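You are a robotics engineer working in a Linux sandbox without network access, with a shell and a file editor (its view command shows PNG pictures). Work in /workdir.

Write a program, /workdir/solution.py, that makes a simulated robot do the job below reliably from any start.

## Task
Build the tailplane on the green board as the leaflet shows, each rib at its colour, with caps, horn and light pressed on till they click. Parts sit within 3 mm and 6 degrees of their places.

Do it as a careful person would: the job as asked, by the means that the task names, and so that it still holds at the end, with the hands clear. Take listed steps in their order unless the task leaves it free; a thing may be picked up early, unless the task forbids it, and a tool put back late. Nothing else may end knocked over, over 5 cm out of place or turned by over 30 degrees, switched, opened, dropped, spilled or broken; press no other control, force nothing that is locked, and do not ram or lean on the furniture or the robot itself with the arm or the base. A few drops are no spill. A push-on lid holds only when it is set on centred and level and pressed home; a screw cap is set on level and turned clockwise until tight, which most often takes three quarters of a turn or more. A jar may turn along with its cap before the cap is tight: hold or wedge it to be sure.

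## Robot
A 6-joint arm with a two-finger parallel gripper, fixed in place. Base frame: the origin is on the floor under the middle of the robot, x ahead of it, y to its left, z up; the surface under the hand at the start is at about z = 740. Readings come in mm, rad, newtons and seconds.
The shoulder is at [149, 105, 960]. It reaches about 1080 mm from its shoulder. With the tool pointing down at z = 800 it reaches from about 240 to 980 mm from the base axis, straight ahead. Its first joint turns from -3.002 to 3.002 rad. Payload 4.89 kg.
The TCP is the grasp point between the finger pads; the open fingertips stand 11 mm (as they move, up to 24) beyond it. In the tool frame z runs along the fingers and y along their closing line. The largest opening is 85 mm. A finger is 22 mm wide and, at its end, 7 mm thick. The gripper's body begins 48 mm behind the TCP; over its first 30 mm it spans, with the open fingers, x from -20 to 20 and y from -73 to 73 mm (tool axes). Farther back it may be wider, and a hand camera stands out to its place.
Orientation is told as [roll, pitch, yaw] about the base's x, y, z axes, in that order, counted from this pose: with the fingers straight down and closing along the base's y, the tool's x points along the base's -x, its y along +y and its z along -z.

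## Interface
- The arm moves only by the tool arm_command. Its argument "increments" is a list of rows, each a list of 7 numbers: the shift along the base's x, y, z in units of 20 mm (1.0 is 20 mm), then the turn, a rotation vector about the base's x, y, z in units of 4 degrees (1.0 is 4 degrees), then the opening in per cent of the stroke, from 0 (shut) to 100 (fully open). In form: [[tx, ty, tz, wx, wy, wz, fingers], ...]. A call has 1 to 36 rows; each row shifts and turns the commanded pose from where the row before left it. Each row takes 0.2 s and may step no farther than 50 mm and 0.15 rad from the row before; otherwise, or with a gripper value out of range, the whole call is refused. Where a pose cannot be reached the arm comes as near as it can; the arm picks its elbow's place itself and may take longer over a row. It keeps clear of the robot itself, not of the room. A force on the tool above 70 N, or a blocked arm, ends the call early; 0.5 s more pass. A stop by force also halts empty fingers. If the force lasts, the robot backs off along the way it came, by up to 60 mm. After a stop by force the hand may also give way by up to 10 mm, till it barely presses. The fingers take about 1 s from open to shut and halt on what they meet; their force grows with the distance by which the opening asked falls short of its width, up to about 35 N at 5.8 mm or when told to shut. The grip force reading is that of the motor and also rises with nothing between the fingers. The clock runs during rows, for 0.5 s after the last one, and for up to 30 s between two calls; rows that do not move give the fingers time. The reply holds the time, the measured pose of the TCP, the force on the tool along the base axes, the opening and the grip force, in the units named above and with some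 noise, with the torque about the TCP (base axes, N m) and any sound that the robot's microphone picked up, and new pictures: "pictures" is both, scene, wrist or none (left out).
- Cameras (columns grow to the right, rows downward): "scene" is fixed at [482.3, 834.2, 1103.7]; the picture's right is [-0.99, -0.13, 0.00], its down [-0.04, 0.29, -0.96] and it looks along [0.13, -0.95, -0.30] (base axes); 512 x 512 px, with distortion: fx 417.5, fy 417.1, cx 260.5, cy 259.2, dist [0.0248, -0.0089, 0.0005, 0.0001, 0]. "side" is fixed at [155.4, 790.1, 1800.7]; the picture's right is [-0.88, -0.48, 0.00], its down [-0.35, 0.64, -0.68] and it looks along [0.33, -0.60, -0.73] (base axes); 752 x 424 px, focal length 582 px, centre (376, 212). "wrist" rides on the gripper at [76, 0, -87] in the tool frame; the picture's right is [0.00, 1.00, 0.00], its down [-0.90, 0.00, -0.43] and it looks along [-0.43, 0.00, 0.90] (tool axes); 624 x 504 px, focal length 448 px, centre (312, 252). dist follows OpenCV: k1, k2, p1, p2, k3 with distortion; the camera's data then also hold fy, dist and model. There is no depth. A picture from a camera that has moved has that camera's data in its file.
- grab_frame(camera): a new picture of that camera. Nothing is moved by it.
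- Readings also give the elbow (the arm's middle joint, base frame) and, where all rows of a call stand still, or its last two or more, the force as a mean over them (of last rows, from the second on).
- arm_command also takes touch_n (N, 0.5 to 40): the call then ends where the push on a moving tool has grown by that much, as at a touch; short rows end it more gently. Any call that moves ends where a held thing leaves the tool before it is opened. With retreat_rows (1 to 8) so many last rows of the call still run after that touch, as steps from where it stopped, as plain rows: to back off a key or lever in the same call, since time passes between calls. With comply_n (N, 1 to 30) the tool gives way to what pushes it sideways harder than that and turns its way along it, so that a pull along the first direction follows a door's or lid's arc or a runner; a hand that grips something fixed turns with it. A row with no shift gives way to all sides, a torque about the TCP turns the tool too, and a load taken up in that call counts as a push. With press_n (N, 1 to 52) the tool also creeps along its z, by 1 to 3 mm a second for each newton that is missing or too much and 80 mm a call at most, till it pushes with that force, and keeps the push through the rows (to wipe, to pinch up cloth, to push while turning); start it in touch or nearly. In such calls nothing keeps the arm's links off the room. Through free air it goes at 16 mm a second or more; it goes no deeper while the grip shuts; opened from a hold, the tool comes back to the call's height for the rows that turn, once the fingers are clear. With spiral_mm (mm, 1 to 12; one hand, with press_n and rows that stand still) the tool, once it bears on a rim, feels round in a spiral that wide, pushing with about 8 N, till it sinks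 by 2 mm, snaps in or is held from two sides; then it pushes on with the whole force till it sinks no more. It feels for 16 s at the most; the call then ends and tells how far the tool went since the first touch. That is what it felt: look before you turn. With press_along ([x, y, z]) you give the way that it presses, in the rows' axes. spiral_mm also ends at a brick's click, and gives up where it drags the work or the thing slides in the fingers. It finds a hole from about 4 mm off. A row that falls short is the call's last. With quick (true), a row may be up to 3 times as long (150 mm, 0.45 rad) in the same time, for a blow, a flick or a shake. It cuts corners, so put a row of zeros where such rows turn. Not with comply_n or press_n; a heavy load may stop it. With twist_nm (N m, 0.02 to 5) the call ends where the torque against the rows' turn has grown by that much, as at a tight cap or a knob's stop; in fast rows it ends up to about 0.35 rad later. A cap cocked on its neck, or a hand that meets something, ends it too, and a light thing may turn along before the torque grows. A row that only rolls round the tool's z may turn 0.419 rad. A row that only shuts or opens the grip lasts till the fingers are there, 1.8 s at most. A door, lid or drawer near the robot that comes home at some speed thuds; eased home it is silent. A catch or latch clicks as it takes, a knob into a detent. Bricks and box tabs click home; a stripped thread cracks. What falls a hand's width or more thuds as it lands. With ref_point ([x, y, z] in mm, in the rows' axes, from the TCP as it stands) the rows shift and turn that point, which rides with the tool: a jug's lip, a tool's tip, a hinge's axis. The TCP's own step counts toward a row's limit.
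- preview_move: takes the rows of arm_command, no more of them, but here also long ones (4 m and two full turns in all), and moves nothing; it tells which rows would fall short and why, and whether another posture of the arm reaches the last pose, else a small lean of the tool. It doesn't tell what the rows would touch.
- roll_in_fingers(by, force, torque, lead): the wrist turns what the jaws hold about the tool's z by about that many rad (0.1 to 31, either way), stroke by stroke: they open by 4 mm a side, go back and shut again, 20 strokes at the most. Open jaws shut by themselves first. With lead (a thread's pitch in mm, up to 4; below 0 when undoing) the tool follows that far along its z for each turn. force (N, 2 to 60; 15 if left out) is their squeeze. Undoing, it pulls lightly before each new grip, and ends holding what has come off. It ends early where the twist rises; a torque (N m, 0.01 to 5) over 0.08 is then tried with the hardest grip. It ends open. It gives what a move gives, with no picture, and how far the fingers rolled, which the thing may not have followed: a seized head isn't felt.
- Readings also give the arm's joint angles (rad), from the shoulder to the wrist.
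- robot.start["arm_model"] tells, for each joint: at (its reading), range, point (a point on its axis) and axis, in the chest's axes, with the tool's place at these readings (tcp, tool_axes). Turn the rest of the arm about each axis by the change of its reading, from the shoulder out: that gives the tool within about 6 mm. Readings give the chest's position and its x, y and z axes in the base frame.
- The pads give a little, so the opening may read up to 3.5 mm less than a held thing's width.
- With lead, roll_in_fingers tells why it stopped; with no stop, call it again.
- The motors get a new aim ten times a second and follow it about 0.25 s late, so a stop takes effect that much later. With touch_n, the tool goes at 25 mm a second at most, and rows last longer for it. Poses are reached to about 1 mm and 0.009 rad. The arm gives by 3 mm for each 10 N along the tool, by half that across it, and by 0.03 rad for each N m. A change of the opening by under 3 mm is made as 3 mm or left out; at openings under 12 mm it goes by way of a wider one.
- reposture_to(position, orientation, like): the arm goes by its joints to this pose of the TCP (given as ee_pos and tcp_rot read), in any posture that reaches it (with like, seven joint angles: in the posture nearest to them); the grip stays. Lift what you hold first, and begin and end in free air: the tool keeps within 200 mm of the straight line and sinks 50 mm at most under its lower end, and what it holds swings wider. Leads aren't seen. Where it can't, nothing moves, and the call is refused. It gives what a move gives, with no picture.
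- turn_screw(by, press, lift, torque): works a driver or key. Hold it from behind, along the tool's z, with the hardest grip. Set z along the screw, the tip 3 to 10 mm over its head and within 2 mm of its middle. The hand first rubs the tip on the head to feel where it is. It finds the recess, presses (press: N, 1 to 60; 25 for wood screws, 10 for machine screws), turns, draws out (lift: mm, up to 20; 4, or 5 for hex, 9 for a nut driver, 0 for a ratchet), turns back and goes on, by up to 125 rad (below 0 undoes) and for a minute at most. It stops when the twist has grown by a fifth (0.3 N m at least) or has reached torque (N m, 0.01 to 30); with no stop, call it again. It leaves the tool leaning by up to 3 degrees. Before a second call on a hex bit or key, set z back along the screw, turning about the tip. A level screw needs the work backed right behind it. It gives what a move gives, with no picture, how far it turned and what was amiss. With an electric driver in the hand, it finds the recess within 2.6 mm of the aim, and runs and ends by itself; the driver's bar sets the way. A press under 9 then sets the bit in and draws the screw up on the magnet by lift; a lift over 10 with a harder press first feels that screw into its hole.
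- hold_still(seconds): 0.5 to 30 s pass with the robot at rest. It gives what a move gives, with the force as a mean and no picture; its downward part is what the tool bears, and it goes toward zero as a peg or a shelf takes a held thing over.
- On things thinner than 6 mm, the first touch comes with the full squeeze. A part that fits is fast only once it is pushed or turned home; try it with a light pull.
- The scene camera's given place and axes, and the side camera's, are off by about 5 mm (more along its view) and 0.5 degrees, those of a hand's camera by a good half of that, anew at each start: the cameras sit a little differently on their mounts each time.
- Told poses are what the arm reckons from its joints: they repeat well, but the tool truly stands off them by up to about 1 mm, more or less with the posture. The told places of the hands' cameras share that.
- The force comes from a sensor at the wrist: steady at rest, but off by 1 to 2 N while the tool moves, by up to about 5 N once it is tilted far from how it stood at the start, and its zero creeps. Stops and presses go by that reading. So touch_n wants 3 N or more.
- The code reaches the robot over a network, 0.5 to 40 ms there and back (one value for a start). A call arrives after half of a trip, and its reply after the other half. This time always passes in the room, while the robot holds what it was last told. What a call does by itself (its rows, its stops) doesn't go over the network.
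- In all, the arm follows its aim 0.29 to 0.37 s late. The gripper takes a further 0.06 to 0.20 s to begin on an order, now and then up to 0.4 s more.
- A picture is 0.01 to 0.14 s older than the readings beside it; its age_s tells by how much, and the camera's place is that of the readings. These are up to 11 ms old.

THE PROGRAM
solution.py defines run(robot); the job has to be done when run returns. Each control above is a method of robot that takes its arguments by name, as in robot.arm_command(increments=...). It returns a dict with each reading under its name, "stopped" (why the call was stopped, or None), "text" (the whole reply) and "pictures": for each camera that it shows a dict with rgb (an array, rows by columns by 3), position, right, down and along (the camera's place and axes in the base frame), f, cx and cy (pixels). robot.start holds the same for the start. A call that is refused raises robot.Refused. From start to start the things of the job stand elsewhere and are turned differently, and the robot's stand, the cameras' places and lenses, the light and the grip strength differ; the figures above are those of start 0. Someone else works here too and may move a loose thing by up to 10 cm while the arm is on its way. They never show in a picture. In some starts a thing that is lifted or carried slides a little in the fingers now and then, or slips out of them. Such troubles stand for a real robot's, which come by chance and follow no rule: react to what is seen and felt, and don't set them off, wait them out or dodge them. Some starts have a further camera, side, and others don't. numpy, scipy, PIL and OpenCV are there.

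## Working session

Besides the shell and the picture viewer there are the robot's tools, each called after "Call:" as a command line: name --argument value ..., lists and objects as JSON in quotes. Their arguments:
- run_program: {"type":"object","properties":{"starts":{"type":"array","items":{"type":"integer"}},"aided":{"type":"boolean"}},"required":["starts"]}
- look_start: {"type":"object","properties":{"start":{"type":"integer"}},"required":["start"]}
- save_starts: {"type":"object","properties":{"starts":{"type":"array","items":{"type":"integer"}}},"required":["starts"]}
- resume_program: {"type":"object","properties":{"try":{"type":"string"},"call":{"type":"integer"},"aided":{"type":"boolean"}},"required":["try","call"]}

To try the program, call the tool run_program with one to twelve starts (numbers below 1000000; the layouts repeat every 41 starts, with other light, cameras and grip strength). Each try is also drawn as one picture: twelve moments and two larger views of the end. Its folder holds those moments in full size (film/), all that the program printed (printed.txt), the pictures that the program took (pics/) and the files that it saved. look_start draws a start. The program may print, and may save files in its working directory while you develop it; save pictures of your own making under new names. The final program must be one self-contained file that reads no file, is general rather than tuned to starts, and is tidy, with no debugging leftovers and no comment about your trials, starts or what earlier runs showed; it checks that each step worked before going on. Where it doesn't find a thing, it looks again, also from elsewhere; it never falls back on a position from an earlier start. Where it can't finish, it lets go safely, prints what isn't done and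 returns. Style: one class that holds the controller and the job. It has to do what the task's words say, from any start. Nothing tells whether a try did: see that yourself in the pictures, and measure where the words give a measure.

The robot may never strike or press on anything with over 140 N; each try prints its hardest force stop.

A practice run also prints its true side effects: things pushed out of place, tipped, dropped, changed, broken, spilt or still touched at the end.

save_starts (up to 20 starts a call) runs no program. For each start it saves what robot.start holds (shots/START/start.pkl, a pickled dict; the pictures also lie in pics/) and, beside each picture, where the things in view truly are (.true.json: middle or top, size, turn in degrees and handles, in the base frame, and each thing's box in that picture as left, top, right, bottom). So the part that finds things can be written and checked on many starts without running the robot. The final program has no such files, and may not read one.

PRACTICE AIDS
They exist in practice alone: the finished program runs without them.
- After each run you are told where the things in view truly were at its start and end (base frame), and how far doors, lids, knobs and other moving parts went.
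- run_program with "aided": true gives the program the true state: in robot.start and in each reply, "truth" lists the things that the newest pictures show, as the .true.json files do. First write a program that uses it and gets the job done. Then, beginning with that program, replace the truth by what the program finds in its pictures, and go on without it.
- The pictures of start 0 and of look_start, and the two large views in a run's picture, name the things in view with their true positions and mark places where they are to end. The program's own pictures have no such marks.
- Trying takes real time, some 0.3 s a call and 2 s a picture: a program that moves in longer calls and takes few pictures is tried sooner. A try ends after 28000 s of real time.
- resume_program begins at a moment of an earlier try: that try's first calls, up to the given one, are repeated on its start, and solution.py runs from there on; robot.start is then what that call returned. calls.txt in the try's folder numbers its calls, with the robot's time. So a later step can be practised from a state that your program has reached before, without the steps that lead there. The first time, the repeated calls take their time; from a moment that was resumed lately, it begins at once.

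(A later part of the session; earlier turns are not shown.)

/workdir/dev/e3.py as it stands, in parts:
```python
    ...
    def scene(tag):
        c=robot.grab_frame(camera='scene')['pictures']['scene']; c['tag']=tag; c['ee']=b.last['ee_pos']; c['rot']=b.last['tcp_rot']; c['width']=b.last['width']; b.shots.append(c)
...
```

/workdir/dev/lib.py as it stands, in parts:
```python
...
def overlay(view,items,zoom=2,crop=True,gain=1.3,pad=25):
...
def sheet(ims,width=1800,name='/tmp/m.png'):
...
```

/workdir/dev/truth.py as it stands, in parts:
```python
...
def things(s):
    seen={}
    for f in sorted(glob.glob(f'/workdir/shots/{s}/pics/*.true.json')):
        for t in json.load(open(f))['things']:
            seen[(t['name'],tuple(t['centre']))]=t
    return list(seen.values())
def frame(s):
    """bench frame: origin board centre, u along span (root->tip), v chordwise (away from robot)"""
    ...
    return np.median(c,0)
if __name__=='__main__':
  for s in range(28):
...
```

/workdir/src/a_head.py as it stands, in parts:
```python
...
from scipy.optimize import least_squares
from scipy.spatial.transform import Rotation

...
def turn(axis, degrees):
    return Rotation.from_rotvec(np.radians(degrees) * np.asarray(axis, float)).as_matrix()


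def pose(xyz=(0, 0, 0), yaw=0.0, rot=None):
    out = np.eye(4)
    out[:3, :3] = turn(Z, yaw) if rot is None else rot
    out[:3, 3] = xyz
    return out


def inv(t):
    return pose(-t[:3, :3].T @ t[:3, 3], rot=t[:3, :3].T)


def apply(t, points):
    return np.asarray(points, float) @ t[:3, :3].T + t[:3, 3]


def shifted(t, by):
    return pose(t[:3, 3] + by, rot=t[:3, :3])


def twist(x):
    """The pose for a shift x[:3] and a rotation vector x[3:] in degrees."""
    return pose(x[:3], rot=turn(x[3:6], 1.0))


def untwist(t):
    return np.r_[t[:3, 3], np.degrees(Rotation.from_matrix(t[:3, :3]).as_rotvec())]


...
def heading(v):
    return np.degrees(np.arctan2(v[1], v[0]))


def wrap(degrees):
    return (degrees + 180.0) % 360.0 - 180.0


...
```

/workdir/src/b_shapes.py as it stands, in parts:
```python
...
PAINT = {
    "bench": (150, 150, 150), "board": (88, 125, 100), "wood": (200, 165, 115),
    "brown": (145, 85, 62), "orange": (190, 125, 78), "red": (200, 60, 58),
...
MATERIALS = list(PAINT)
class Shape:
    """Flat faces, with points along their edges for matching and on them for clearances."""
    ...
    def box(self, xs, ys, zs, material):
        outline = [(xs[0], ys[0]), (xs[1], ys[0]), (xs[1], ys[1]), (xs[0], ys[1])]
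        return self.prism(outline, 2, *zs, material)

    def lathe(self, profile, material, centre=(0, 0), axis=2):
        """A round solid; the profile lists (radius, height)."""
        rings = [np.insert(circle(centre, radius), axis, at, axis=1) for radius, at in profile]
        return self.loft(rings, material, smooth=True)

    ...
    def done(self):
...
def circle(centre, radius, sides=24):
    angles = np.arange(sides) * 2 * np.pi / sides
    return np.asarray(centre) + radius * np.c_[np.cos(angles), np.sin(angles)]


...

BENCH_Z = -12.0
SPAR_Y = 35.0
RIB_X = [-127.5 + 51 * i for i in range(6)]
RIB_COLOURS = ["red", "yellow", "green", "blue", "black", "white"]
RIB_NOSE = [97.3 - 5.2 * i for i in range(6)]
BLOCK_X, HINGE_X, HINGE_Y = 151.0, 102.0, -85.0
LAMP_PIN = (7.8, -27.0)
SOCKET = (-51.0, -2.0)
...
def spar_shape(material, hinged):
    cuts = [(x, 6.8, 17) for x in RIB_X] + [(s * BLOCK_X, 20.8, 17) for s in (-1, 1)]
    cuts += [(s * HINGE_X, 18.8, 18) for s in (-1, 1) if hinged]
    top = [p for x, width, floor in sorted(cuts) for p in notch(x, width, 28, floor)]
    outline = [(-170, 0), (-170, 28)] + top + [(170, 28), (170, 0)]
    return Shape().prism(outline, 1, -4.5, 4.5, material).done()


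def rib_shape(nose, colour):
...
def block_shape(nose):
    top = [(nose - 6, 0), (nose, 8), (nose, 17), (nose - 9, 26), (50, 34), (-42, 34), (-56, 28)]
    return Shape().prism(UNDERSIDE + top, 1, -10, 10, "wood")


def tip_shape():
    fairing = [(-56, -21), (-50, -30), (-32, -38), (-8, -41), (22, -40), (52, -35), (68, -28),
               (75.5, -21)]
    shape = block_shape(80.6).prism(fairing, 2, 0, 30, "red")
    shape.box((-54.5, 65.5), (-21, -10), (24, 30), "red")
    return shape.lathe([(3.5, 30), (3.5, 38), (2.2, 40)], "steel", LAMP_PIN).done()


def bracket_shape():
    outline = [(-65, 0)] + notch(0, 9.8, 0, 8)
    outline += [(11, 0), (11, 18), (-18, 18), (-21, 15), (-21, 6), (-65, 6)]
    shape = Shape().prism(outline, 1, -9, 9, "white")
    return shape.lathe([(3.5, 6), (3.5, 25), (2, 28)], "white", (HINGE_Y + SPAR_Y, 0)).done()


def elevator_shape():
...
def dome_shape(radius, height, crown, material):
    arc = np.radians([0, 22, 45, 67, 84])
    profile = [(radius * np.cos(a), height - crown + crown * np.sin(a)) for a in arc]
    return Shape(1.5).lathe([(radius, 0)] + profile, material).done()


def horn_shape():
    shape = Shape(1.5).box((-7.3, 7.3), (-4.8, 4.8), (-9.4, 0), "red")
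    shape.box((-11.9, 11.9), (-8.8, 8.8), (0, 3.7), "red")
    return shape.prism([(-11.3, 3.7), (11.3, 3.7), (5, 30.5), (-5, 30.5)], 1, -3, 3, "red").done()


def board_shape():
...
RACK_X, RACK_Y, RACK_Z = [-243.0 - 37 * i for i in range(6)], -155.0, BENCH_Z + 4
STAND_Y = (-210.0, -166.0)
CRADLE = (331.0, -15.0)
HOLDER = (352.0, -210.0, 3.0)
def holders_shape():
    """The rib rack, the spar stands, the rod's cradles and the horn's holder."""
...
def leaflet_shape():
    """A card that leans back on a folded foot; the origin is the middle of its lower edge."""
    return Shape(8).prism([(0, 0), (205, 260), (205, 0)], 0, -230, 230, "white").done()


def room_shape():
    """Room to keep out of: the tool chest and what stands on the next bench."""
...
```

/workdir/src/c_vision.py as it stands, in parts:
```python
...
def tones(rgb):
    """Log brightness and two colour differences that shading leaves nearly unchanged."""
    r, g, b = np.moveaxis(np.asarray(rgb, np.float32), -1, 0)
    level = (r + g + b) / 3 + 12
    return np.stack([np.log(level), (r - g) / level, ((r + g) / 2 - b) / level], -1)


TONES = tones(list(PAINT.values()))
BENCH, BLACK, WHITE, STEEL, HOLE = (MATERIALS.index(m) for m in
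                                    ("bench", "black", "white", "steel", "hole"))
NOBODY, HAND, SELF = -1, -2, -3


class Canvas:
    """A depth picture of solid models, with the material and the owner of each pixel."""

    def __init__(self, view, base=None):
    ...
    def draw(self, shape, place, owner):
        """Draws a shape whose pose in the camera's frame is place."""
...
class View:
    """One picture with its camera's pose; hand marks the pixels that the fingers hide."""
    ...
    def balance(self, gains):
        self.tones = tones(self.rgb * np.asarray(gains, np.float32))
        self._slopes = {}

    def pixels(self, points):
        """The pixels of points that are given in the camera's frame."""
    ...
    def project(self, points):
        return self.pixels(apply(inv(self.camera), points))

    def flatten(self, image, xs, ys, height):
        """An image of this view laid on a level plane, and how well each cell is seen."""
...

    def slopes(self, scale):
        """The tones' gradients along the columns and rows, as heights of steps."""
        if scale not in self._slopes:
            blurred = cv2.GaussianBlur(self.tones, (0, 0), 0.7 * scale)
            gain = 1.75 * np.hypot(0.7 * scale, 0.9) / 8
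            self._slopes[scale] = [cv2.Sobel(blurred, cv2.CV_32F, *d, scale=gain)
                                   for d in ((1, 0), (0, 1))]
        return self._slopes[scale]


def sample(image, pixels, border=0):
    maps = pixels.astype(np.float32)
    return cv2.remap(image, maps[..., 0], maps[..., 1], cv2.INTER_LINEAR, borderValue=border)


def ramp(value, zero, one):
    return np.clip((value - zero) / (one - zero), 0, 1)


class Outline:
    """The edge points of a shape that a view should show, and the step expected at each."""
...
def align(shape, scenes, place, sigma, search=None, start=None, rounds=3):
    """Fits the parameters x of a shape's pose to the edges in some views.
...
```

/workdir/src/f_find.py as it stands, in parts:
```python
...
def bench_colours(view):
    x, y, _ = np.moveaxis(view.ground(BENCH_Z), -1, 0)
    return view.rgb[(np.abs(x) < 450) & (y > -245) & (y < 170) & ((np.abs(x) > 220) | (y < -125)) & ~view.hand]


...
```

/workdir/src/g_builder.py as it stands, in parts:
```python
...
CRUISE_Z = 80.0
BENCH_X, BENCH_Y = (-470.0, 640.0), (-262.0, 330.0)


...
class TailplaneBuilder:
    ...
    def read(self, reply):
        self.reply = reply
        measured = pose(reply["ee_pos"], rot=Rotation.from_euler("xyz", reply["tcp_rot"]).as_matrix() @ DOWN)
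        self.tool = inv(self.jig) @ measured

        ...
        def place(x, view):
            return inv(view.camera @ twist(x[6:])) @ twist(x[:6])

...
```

```bash
cd /workdir/dev; cat >> lib.py <<'E'
def load(path):
    d=pickle.load(open(path,'rb')); vs=[]
    for q in d['views']:
        v=View.__new__(View); v.__dict__.update(q); v.balance(d['gains']); vs.append(v)
    d['views']=vs; return d
def small(v,f=0.6):
    im=v.rgb[...,::-1].copy(); im[v.hand]//=2
    return cv2.resize(im,None,fx=f,fy=f,interpolation=cv2.INTER_AREA)[::-1,::-1]
E
python - <<'E'
from lib import *
d=load('/workdir/runs/008_start8/views.pkl')
sheet([small(v,.57) for v in d['views']])
E
```

```text
(no output)
```

View /tmp/m.png

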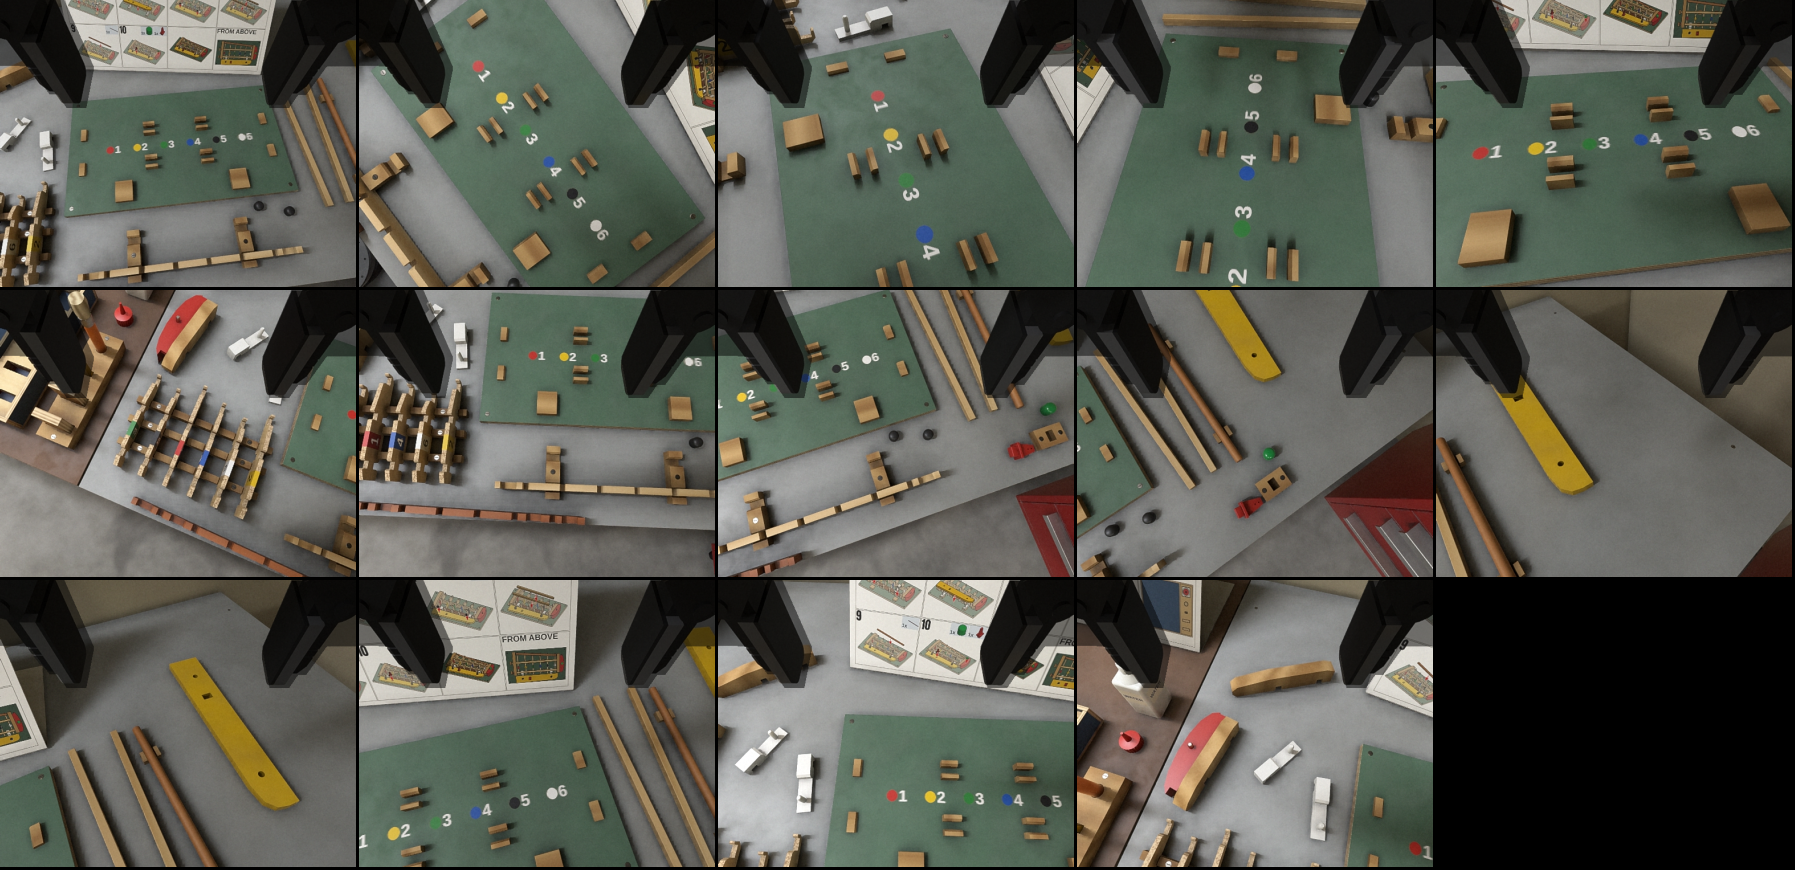

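```bash
cd /workdir; cat > src/e_parts.py <<'E'
# ---------------------------------------------------------------- the parts

@dataclass(eq=False)
class Thing:
    name: str
    shape: Shape
    pose: np.ndarray = None


@dataclass
class Grip:
    """Two opposite faces of a part, across one of its axes.

    face gives their ranges along the two other axes, the lower axis first; best is where the pads
    should lie along the first of these.
    """
    axis: int
    span: tuple
    face: tuple
    best: float = 0.0
    cost: float = 0.0


@dataclass(eq=False)
class Part(Thing):
    """A part with its seat, and with what it takes to get it there.

    entry is how high above its seat it first meets anything, and drop from how high it may be let
    slide home; homes are its poses in holders; turns leave it unchanged; crown is where it is
    pressed; carrier is the part that it is pressed on to.
    """
    step: int = 0
    seat: np.ndarray = None
    grips: tuple = ()
    entry: float = 0.0
    drop: float = 0.0
    homes: tuple = ()
    turns: tuple = (0,)
    crown: tuple = None
    carrier: "Part" = None
    placed: bool = False


def resting(shape, rot):
    """The pose in which a shape comes to rest on the bench when it is laid down turned by rot."""
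    centre = shape.skin.mean(0)
    planes = ConvexHull(shape.corners).equations
    planes = planes[planes[:, :3] @ rot.T[:, 2] < -0.9]
    normal = planes[np.argmax(planes @ np.r_[centre, 1]), :3]
    rot = Rotation.align_vectors([-Z], [rot @ normal])[0].as_matrix() @ rot
    return pose(Z * (BENCH_Z - (shape.corners @ rot[2]).min()), rot=rot)


def make_parts():
    """The parts in the order of the leaflet's steps."""
    both_ways, any_way = (0, 180), tuple(range(0, 360, 15))
    stands = [pose((0, y, RACK_Z)) for y in STAND_Y]
    rack = [pose((x, RACK_Y, RACK_Z), 90) for x in RACK_X]
    parts = [Part(name, spar_shape(material, y < 0), step=2, seat=pose((0, y, 0)), entry=14, homes=stands,
                  grips=[Grip(1, (-4.5, 4.5), ((-80, 80), (0, 28)))], turns=both_ways, crown=(0, 0, 28))
             for name, material, y in (("main spar", "wood", SPAR_Y), ("hinge spar", "brown", -SPAR_Y))]

    def crosspiece(name, shape, step, x, grips, **more):
        return Part(name, shape, step=step, seat=pose((x, 0, 6), 90), entry=22, grips=grips,
                    crown=(0, 0, 34), **more)

    rib_grips = [Grip(1, (-3, 3), ((-28, 28), (0, 34)), 8)]
    parts += [crosspiece(f"{colour} rib", rib_shape(nose, colour), 3, x, rib_grips, homes=rack)
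              for x, nose, colour in zip(RIB_X, RIB_NOSE, RIB_COLOURS)]
    root = crosspiece("root block", block_shape(111).done(), 4, -BLOCK_X,
                      [Grip(1, (-10, 10), ((-42, 70), (0, 34)), 20)], drop=9)
    tip = crosspiece("tip block", tip_shape(), 4, BLOCK_X, [Grip(1, (-40.7, 10), ((-16, 24), (0, 30)), 4)], drop=11)
    bracket_grips = [Grip(1, (-9, 9), ((-21, 11), (0, 18)), -14), Grip(0, (-21, 11), ((-9, 9), (6, 17)), cost=1)]
    brackets = [Part(f"{end} bracket", bracket_shape(), step=5, seat=pose((x, -SPAR_Y, 10), 90), entry=18,
                     grips=bracket_grips, drop=5, crown=(-9, 0, 18))
                for end, x in (("root", -HINGE_X), ("tip", HINGE_X))]
    elevator = Part("elevator", elevator_shape(), step=6, seat=pose((0, HINGE_Y, 16)), entry=22,
                    grips=[Grip(1, (-25.4, 23), ((-35, 35), (0, 12)))], crown=(0, 0, 12))
    parts += [root, tip, *brackets, elevator]
    parts += [Part(bracket.name.replace("bracket", "cap"), dome_shape(7.9, 15.5, 6, "black"), step=7,
                   seat=pose((bracket.seat[0, 3], HINGE_Y, 28)), entry=10, turns=any_way, carrier=bracket,
                   grips=[Grip(1, (-7.9, 7.9), ((-2, 2), (0, 10)))], crown=(0, 0, 15.5)) for bracket in brackets]
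    stringer = Shape().box((-140, 140), (-5, 5), (0, 10), "wood").done()
    parts += [Part(f"{side} stringer", stringer, step=8, seat=pose((0, y, 30)), entry=10, turns=both_ways,
                   grips=[Grip(1, (-5, 5), ((-120, 120), (0, 10)))], crown=(0, 0, 10))
              for side, y in (("front", SPAR_Y), ("rear", -SPAR_Y))]
    rod = Shape().lathe([(6, -139), (6, 139)], "orange", (0, 6), axis=0).done()
    slope = heading((RIB_X[-1] - RIB_X[0], RIB_NOSE[-1] - RIB_NOSE[0]))
    parts.append(Part("leading edge rod", rod, step=9, seat=pose((0, np.mean(RIB_NOSE), 14), slope), entry=16,
                      turns=both_ways, homes=[pose((*CRADLE, RACK_Z), 90)], crown=(0, 0, 12),
                      grips=[Grip(1, (-6, 6), ((-120, 120), (3, 9)))]))
    parts.append(Part("light", dome_shape(8.8, 19, 6, "green"), step=10, seat=tip.seat @ pose((*LAMP_PIN, 30)),
                      entry=10, turns=any_way, carrier=tip, crown=(0, 0, 19),
                      grips=[Grip(1, (-8.8, 8.8), ((-2, 2), (0, 13)))]))
    horn_grips = [Grip(1, (-3, 3), ((-8, 8), (4, 30))), Grip(0, (-11.9, 11.9), ((-8.8, 8.8), (0, 3.7)), cost=6)]
    parts.append(Part("horn", horn_shape(), step=10, seat=elevator.seat @ pose((*SOCKET, 12), 90), entry=9.5,
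                      turns=both_ways, homes=[pose(HOLDER, 90)], carrier=elevator, crown=(0, 0, 30.5),
                      grips=horn_grips))
    return parts


E
sed -i 's/^from scipy.spatial.transform/from scipy.spatial import ConvexHull\nfrom scipy.spatial.transform/' src/a_head.py
cat > dev/tp.py <<'E'
from lib import *
from truth import things,frame
def truth_poses(s,parts,J=None):
    f=frame(s); J=pose((f[0],f[1],752),f[2]) if J is None else J
    T=things(s); out={}
    for p in parts:
        key=p.name.replace('root bracket','hinge bracket').replace('tip bracket','hinge bracket').replace('front ','').replace('rear ','')
        c=[t for t in T if t['name']==key]
        if not c: continue
        t=c[min(len(c)-1,int(p.name in('tip bracket','rear stringer')))]
        yaw=t['yaw']+(90 if any(k in key for k in('rib','block','bracket')) else 0)
        R=pose((0,0,0),yaw); m=apply(R,p.shape.middle)
        z=744 if t['foot_top_z'][0]>742 else 740
        out[p.name]=inv(J)@pose((t['centre'][0]-m[0],t['centre'][1]-m[1],z),yaw)
    return out
if __name__=='__main__':
    parts=make_parts(); B=board_shape(); H=holders_shape(); stats={}
    for s in (0,1,8):
        d=load(f'/workdir/runs/008_start{s}/views.pkl'); tp=truth_poses(s,parts,d['jig']); st={}
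        lv=np.median(np.vstack([bench_colours(v) for v in d['views'][:1]])); print('level',lv,[int(np.median(bench_colours(v))) for v in d['views'] if len(bench_colours(v))>500])
        for v in d['views']:
            c=Canvas(v).draw(B,inv(v.camera),0).draw(H,inv(v.camera),0)
            for p in parts:
                if p.name in tp: c.draw(p.shape,inv(v.camera)@tp[p.name],1)
            for i,m in enumerate(MATERIALS):
                k=cv2.erode(np.uint8((c.material==i)&(c.owner>=(0 if m=='board' else 1))&~v.hand),np.ones((3,3)))>0
                if k.any(): st.setdefault(m,[]).append(v.tones[k]-(np.log(lv+12),0,0))
        for m,a in st.items():
            a=np.vstack(a); pc=lambda x:np.percentile(x,[5,25,50,75,95])
            print(s,'%-7s'%m,pc(a[:,0]),pc(np.degrees(np.arctan2(a[:,2],a[:,1]))%360).round(),pc(np.hypot(a[:,1],a[:,2])))
E
cd dev; python tp.py
```

```text
level 119.0 [119, 99, 141, 104, 133, 124, 120, 114, 112, 119, 126, 112, 162, 154]
0 board   [-0.42 -0.25 -0.17 -0.1  -0.  ] [158. 165. 167. 169. 172.] [0.16 0.18 0.2  0.21 0.23]
0 wood    [-0.88 -0.44  0.13  0.27  0.44] [58. 60. 61. 62. 64.] [0.25 0.37 0.44 0.5  0.63]
0 brown   [-1.25 -0.97 -0.83 -0.29 -0.05] [41. 44. 45. 46. 48.] [0.44 0.58 0.65 0.73 0.88]
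0 orange  [-0.79 -0.38 -0.15 -0.03  0.08] [51. 52. 52. 53. 54.] [0.54 0.61 0.67 0.72 0.83]
0 yellow  [-0.23 -0.04  0.07  0.11  0.14] [72. 73. 74. 74. 75.] [0.9  0.98 1.01 1.04 1.08]
0 white   [-0.6   0.17  0.6   0.65  0.69] [ 17.  40.  58.  68. 317.] [0.01 0.01 0.02 0.06 0.13]
0 red     [-1.19 -0.72 -0.1   0.08  0.19] [25. 26. 28. 30. 32.] [0.58 0.76 0.93 1.13 1.32]
0 green   [-1.39 -1.2  -0.59  0.09  0.1 ] [ 67.  94. 126. 161. 163.] [0.2  0.35 0.4  0.42 0.75]
0 blue    [-1.16 -0.95 -0.21  0.19  0.25] [ 49. 251. 253. 255. 277.] [0.1  0.24 0.4  0.54 0.75]
0 black   [-1.15 -0.7  -0.23 -0.21 -0.18] [ 39.  49. 266. 280. 303.] [0.03 0.04 0.04 0.35 0.52]
0 steel   [-0.72 -0.53 -0.38  0.03  0.68] [19. 28. 30. 36. 48.] [0.04 0.22 0.69 0.97 1.4 ]
0 hole    [-2.1  -1.63 -1.04 -0.69 -0.35] [32. 59. 65. 71. 74.] [0.04 0.28 0.54 0.95 1.21]
level 104.0 [104, 108, 116, 89, 145, 119, 105, 110, 118, 111, 113, 90, 146, 137]
1 board   [-0.38 -0.21 -0.13 -0.02  0.1 ] [157. 165. 168. 170. 174.] [0.16 0.18 0.2  0.21 0.23]
1 wood    [-0.86 -0.4   0.14  0.33  0.49] [58. 60. 61. 62. 64.] [0.26 0.37 0.44 0.51 0.64]
1 brown   [-1.14 -0.92 -0.76 -0.22  0.03] [41. 44. 45. 46. 47.] [0.44 0.57 0.64 0.72 0.84]
1 orange  [-0.82 -0.47 -0.2   0.01  0.11] [50. 51. 52. 53. 54.] [0.53 0.59 0.66 0.72 0.8 ]
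1 red     [-1.09 -0.86 -0.07  0.09  0.42] [24. 27. 29. 30. 34.] [0.52 0.77 0.94 1.13 1.33]
1 yellow  [-0.11  0.01  0.07  0.1   0.15] [72. 74. 74. 74. 75.] [0.8  0.97 1.   1.03 1.06]
1 white   [-0.49  0.25  0.65  0.76  0.83] [ 31.  63.  75. 230. 311.] [0.   0.01 0.01 0.06 0.13]
1 steel   [-0.69 -0.48 -0.26  0.04  0.72] [29. 33. 36. 41. 54.] [0.06 0.32 0.69 1.   1.27]
1 green   [-1.2  -1.04 -0.46  0.18  0.2 ] [ 65.  84. 123. 162. 164.] [0.26 0.36 0.41 0.43 0.54]
1 blue    [-0.99 -0.79 -0.13  0.19  0.36] [ 49. 251. 252. 256. 286.] [0.09 0.2  0.42 0.55 0.74]
1 black   [-1.55 -1.37 -0.97 -0.15  0.07] [ 46.  49.  51.  54. 277.] [0.04 0.35 0.42 0.55 0.72]
1 hole    [-2.07 -1.6  -1.14 -0.84 -0.5 ] [31. 59. 66. 70. 74.] [0.1  0.48 0.82 1.05 1.2 ]
level 109.0 [109, 129, 140, 108, 106, 115, 118, 121, 113, 113, 106, 95, 170, 151]
8 board   [-0.47 -0.27 -0.19 -0.12 -0.01] [157. 164. 168. 171. 175.] [0.15 0.18 0.2  0.21 0.24]
8 wood    [-0.69 -0.36  0.09  0.28  0.5 ] [57. 60. 61. 63. 64.] [0.25 0.36 0.44 0.5  0.61]
8 orange  [-0.76 -0.4  -0.19 -0.06  0.05] [50. 51. 52. 53. 55.] [0.55 0.62 0.67 0.71 0.78]
8 yellow  [-0.24 -0.07 -0.03  0.01  0.05] [72. 74. 74. 75. 76.] [0.84 0.98 1.02 1.06 1.1 ]
8 white   [-0.48  0.33  0.64  0.71  0.79] [ 16.  53.  74. 272. 337.] [0.   0.01 0.02 0.04 0.13]
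8 brown   [-1.11 -0.57 -0.11  0.03  0.17] [37. 42. 44. 45. 47.] [0.21 0.5  0.59 0.7  0.87]
8 red     [-1.04 -0.05  0.09  0.26  0.39] [24. 26. 27. 28. 32.] [0.5  0.67 0.91 1.16 1.28]
8 green   [-1.18 -1.03 -0.45  0.14  0.16] [ 63.  97. 139. 161. 164.] [0.22 0.34 0.4  0.44 0.55]
8 blue    [-1.12 -0.86 -0.19  0.18  0.31] [ 44. 250. 252. 255. 279.] [0.09 0.21 0.4  0.55 0.77]
8 black   [-1.03 -0.62 -0.21 -0.18 -0.16] [ 34.  50. 258. 280. 299.] [0.03 0.04 0.06 0.28 0.45]
8 steel   [-0.65 -0.48 -0.17  0.28  0.78] [ 16.  30.  33.  36. 307.] [0.02 0.18 0.56 1.06 1.29]
8 hole    [-1.62 -1.29 -1.05 -0.77 -0.59] [56. 66. 71. 73. 75.] [0.89 0.96 1.05 1.13 1.24]
```

```bash
cd /workdir; python - <<'E'
s=open('src/b_shapes.py').read()
s=s.replace('"bench": (150, 150, 150), "board": (88, 125, 100), "wood": (200, 165, 115),','"bench": (150, 150, 150), "board": (92, 120, 101), "wood": (200, 165, 115),')
s=s.replace('BENCH_Z = -12.0\n','BENCH_X, BENCH_Y, BENCH_Z = (-470.0, 700.0), (-262.0, 350.0), -12.0\n')
open('src/b_shapes.py','w').write(s)
s=open('src/g_builder.py').read()
s=s.replace('BENCH_X, BENCH_Y = (-470.0, 640.0), (-262.0, 330.0)\n','')
open('src/g_builder.py','w').write(s)
s=open('src/c_vision.py').read()
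s=s.replace('''        self._slopes = {}

''','''        self._slopes, self._likeness = {}, {}

''')
s=s.replace('''NOBODY, HAND, SELF = -1, -2, -3
''','''NOBODY, HAND, SELF = -1, -2, -3
# Hue, its tolerance, and the least and greatest saturation of the coloured materials.
HUES = {"wood": (61, 5, 0.24, 0.8), "orange": (52, 3, 0.45, 1.0), "brown": (44, 4.5, 0.36, 1.0),
        "yellow": (74, 5, 0.55, 2), "red": (26, 8, 0.5, 2), "green": (160, 15, 0.33, 2),
        "blue": (253, 15, 0.25, 2)}
''')
s=s.replace('''    def slopes(self, scale):''','''    def likeness(self, material):
        """How much each pixel looks like a material, from 0 to 1."""
        if material not in self._likeness:
            level, redness, warmth = np.moveaxis(cv2.blur(self.tones, (2, 2)), -1, 0)
            saturation = np.hypot(redness, warmth)
            if material in HUES:
                hue, tolerance, least, most = HUES[material]
                off = np.abs(wrap(np.degrees(np.arctan2(warmth, redness)) - hue))
                like = (ramp(off, 1.7 * tolerance, tolerance) * ramp(saturation, 0.75 * least, least)
                        * ramp(saturation, 1.25 * most, most))
            else:
                grey = (saturation < 0.12) & ~self.hand
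                usual = np.median(np.r_[level[grey], np.log(130)])
                bare = np.float32(grey & (level > usual - 0.5) & (level < usual + 0.3))
                total, share = (cv2.blur(a, (81, 81)) for a in (bare * level, bare))
                lighter = level - (total + 0.05 * usual) / (share + 0.05)
                like = ramp(saturation, 0.3, 0.18) * (
                    ramp(lighter, 0.1, 0.3) if material == "white" else ramp(lighter, -0.2, -0.7))
            self._likeness[material] = np.float32(like * ~self.hand)
        return self._likeness[material]

    def slopes(self, scale):''')
open('src/c_vision.py','w').write(s)
E
cat >> src/f_find.py <<'E'
def stamp(shape, place, size, cell):
    """The materials of a shape as seen from straight above, round the origin."""
    image = np.full((size, size), BENCH, np.uint8)
    faces = [(apply(place, corners), material) for corners, normal, material in shape.faces
             if normal @ place[2, :3] > 0.05]
    for corners, material in sorted(faces, key=lambda face: face[0][:, 2].max()):
        outline = np.round((corners[:, :2] / cell + size // 2) * 16).astype(np.int32)
        cv2.fillPoly(image, [outline], material, shift=4)
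    return image


def guesses(shape, rest, period, scenes, window, count):
    """The poses within a window of the bench in which a resting shape best covers its colours."""
    cell = 2.0
    xs, ys = (np.arange(*limits, cell) for limits in window)
    rest = shifted(rest, -apply(rest, shape.middle) * (1, 1, 0))
    skin = apply(rest, shape.skin)
    radius = np.hypot(*skin[:, :2].T).max()
    size = 2 * int(radius / cell) + 11
    shares = np.bincount(stamp(shape, rest, size, cell).ravel(), minlength=len(MATERIALS))
    shares[BENCH] = 0
    evidence = {}
    for material in np.flatnonzero(shares > 0.1 * shares.sum()):
        flats = [view.flatten(view.likeness(MATERIALS[material]) * (canvas.material <= BOARD), xs, ys,
                              min(np.percentile(skin[:, 2], 70), skin[:, 2].min() + 30))
                 for view, canvas in scenes]
        evidence[material] = sum(f * w for f, w in flats) / (sum(w for _, w in flats) + 1e-3)
    best, best_yaw = np.zeros((2, len(ys), len(xs)), np.float32)
    for yaw in np.arange(0, period, 3 if radius > 100 else 6 if radius > 30 else 15):
        image = stamp(shape, pose(yaw=yaw) @ rest, size, cell)
        body = np.uint8(image != BENCH)
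        ring = cv2.dilate(body, np.ones((9, 9))) - cv2.dilate(body, np.ones((3, 3)))
        score = sum(cv2.filter2D(seen, -1, np.float32((image == m) / body.sum() - 0.7 * ring / ring.sum()),
                                 borderType=cv2.BORDER_CONSTANT) for m, seen in evidence.items())
        best_yaw[score > best] = yaw
        best = np.maximum(best, score)
    found, floor = [], max(0.1, 0.5 * best.max())
    while len(found) < count and best.max() > floor:
        row, col = np.unravel_index(best.argmax(), best.shape)
        found.append(pose((xs[col], ys[row], 0), best_yaw[row, col]) @ rest)
        cv2.circle(best, (int(col), int(row)), int(np.clip(0.2 * radius, 12, 40) / cell), 0, -1)
    return found


@dataclass
class Sighting:
    """A pose of a shape with the shares of its edges and colours that the pictures bear out."""
    pose: np.ndarray
    support: float = 0.0
    colour: float = 0.0

    @property
    def merit(self):
        return self.support * np.sqrt(self.colour)


def colour_share(outlines):
    """How well the worst matched of a shape's main materials shows where it should."""
    seen = {}
    for outline in outlines:
        canvas, view = outline.canvas, outline.view
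        own = (canvas.owner == SELF) & ~view.hand
        for material in set(np.unique(canvas.material[own])) - {STEEL, HOLE}:
            inner = cv2.erode(np.uint8(own & (canvas.material == material)), np.ones((2, 2))) > 0
            seen.setdefault(material, []).append(view.likeness(MATERIALS[material])[inner])
    seen = [np.concatenate(values) for values in seen.values()]
    return min([min(1.0, values.mean() / 0.6) for values in seen if len(values) > 20], default=0.0)


def sight(shape, guess, scenes, shift, spin, sigma=(5, 5, 0.3, 0.1, 0.1, 5), most=3):
    """Refines a guess, within a shift and a spin about the vertical, in the views that show it best."""
    def worth(scene):
        view, marks = scene[0], apply(guess, shape.points[::max(1, len(shape.points) // 60)])
        shown = sample(np.float32(~view.hand), view.project(marks)[None]).mean()
        return shown ** 2 / np.linalg.norm(view.camera[:3, 3] - marks.mean(0))

    worths = np.array([worth(scene) for scene in scenes])
    scenes = [scenes[i] for i in np.argsort(-worths)[:most] if worths[i] > 0.15 * worths.max()]
    if not scenes:
        return Sighting(guess)
    long_side = guess[:3, 0] if abs(guess[2, 0]) < 0.7 else guess[:3, 2]
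    pivot = pose(apply(guess, shape.middle), heading(long_side))
    local = inv(pivot) @ guess
    search = {key: size for key, size in ((0, shift), (1, shift), (5, spin)) if size}
    match = align(shape, scenes, lambda x, view: inv(view.camera) @ pivot @ twist(x) @ local, sigma, search)
    return Sighting(pivot @ twist(match.x) @ local, match.support, colour_share(match.outlines))


def search(thing, rests, scenes, window=(BENCH_X, BENCH_Y)):
    """The best sighting of a thing that lies in one of some resting poses."""
    turns = getattr(thing, "turns", (0,))
    length = np.linalg.norm(thing.shape.high - thing.shape.low)
    sightings = []
    for rest in rests:
        period = 360 / len(turns) if rest[2, 2] > 0.9 else 360
        for guess in guesses(thing.shape, rest, period, scenes, window, 3):
            pivot = pose(apply(guess, thing.shape.middle))
            flips = (0, 180) if period == 360 else (0,)
            sightings += [sight(thing.shape, pivot @ pose(yaw=flip) @ inv(pivot) @ guess, scenes,
                                5 + 0.03 * length, 0 if period < 90 else 3 + 300 / length) for flip in flips]
    return max(sightings, key=lambda s: s.merit, default=Sighting(None))


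E
sed -i 's/^BENCH, BLACK, WHITE, STEEL, HOLE = (MATERIALS.index(m) for m in/BENCH, BOARD, BLACK, STEEL, HOLE = (MATERIALS.index(m) for m in/; s/("bench", "black", "white", "steel", "hole"))/("bench", "board", "black", "steel", "hole"))/' src/c_vision.py
cat > dev/t7.py <<'E'
from tp import *
import sys
B=board_shape(); H=holders_shape(); L=Thing('leaflet',leaflet_shape())
ims=[]
for s in (0,1,8):
    d=load(f'/workdir/runs/008_start{s}/views.pkl'); vs=d['views']
    sc=[(v,Canvas(v).draw(B,inv(v.camera),0).draw(H,inv(v.camera),0)) for v in vs]
    t0=time.time()
    g=guesses(L.shape,pose((0,0,-12)),360,sc,((-300,300),(150,450)),3); print([untwist(x)[[0,1,5]] for x in g],time.time()-t0)
    xs,ys=np.arange(-560,800,2.),np.arange(-300,480,2.)
    fl=[v.flatten(v.rgb[...,::-1].astype(np.float32),xs,ys,-12) for v in vs]
    im=sum(f*(w**3)[...,None] for f,w in fl)/(sum(w**3 for f,w in fl)[...,None]+1e-12)
    im=np.ascontiguousarray(im.astype(np.uint8))
    for x in range(-500,800,100): cv2.line(im,((x+560)//2,0),((x+560)//2,8),(255,0,255))
    for y in range(-300,480,100): cv2.line(im,(0,(y+300)//2),(8,(y+300)//2),(255,0,255))
    ims.append(im[::-1].copy())
    if s==8:
        fl=[v.flatten(v.likeness('white'),xs,ys,-12) for v in vs]; im=sum(f*w for f,w in fl)/(sum(w for f,w in fl)+1e-3); ims.append(np.dstack([np.uint8(im*255)[::-1]]*3))
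sheet(ims,1400)
E
cd dev; python t7.py
```

```text
[array([-18. , 177.5,   0. ]), array([ 32. , 177.5,   0. ]), array([ 74. , 177.5,   0. ])] 1.1291799545288086
[array([ 49.36, 207.64,   3.  ]), array([  4.71, 148.06,   6.  ]), array([-43.29, 202.06,   6.  ])] 0.9893105030059814
[array([ 25.31, 354.26, 168.  ]), array([-16.69, 364.26, 168.  ]), array([ 90.03, 429.24, 171.  ])] 1.0903739929199219
```

View /tmp/m.png

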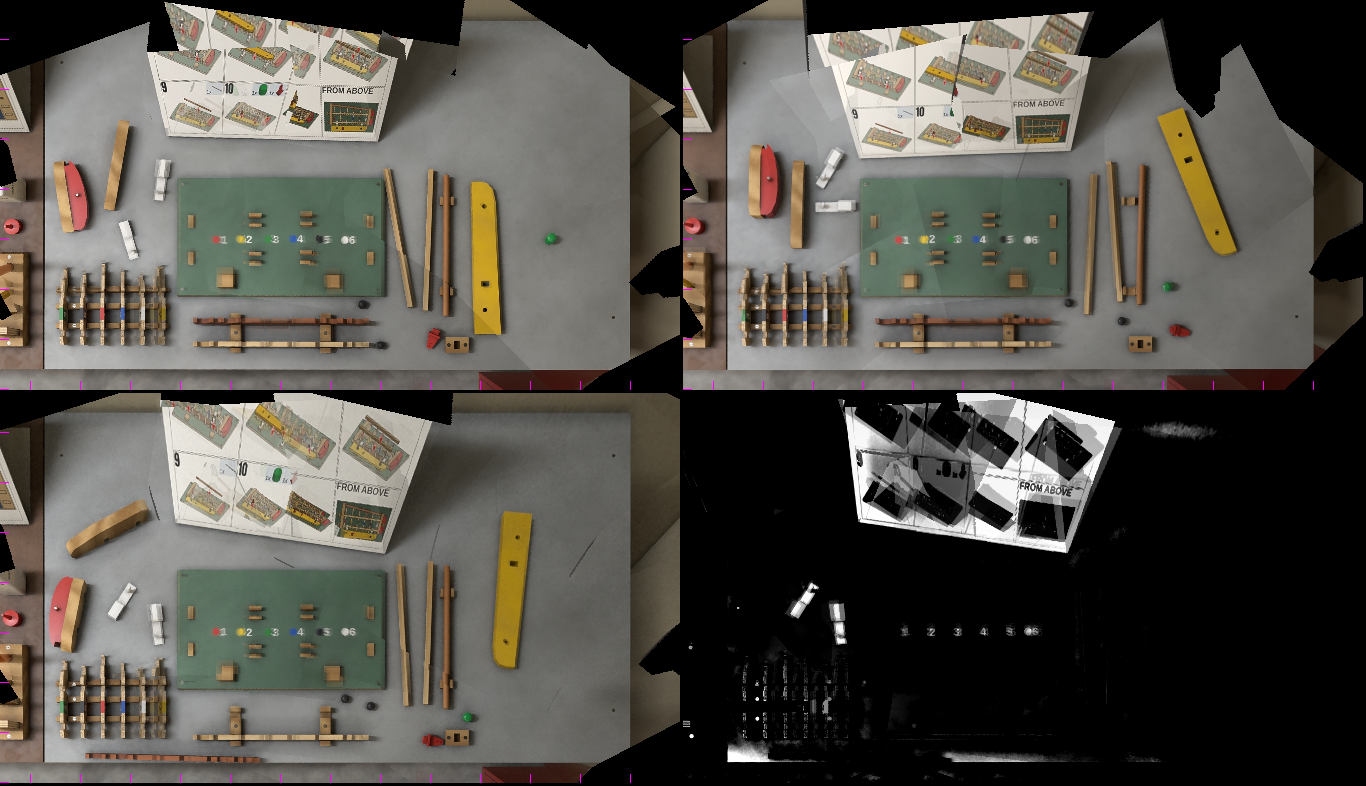

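```bash
cd /workdir; cat > dev/t7.py <<'E'
from tp import *
B=board_shape(); H=holders_shape()
ims=[]
strip=Shape().box((-213,213),(0,8),(0,1),'white').done()
for s in (0,1,8):
    d=load(f'/workdir/runs/008_start{s}/views.pkl'); vs=d['views']
    sc=[(v,Canvas(v).draw(B,inv(v.camera),0).draw(H,inv(v.camera),0)) for v in vs]
    g=guesses(strip,pose((0,0,-12)),180,sc,((-470,700),(125,440)),3); print([untwist(x)[[0,1,5]] for x in g])
    T=g[0]
    if T[0,0]<0: T=T@pose((0,8,0),180)
    for w in (210,212,214):
        card=Shape(6).box((-w,w),(0,1),(0,300),'white').done()
        best=None
        for a in (20,30,40,50):
            T0=T@pose(rot=turn(X,-a))
            m=align(card,[sc[i] for i in (0,4,10,11,12,13)],lambda x,v:inv(v.camera)@T@twist(x)@pose(rot=turn(X,-a)),(10,10,1,10,.1,3),{0:15,1:6,3:6},rounds=5)
            if best is None or m.support>best[0].support: best=(m,a)
        m,a=best; print(w,a,m.x,m.support)
    p=pickle.load(open(f'/workdir/shots/{s}/start.pkl','rb'))['pictures']
    v=View(p['side']); v.camera=inv(d['jig'])@v.told
    P=T@twist(m.x)@pose(rot=turn(X,-a))
    ims.append(overlay(v,[Outline(v,card,inv(v.camera)@P,Canvas(v)),Outline(v,room_shape(),inv(v.camera),Canvas(v),3000)],1.2,crop=False)[::-1,::-1])
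    if s==0:
        v=View(p['scene']); v.camera=inv(d['jig'])@v.told
        ims.append(overlay(v,[Outline(v,card,inv(v.camera)@P,Canvas(v)),Outline(v,room_shape(),inv(v.camera),Canvas(v),3000)],1.2,crop=False)[::-1,::-1])
sheet(ims,1850)
E
cd dev; python t7.py
```

```text
[array([-17.79, 216.99, 177.  ]), array([ 22., 205.,   0.]), array([ 64., 205.,   0.])]
210 30 [ 1.44 -4.22  0.79  1.61 -0.02 -0.24] 0.6139875674291121
212 40 [-0.44 -3.93  0.55 12.22 -0.04 -0.27] 0.663192188183817
214 40 [-2.63 -4.22  0.83 11.32 -0.02 -0.23] 0.6056961908529362
[array([  4.21, 175.01,   3.  ]), array([ 46.21, 177.01,   3.  ]), array([ 88.21, 177.01,   3.  ])]
210 20 [-0.94 -6.66  0.74 -7.72 -0.04 -0.57] 0.5681419004100663
212 40 [-0.69 -6.09 -0.23  9.02  0.02 -0.43] 0.6011945876049092
214 30 [-1.35 -4.99 -0.6  -3.6  -0.   -0.92] 0.5990771705191089
[array([  0.63, 198.95, 171.  ]), array([ 40.63, 192.95, 171.  ]), array([-39.37, 204.95, 171.  ])]
210 20 [ 0.54 -2.53 -0.17 -6.85  0.02  0.59] 0.8440331308530421
212 40 [-1.16 -2.42 -0.35 12.76 -0.02  0.48] 0.815232213270547
214 40 [-3.16 -2.46 -0.33 12.74 -0.02  0.48] 0.812318740269821
```

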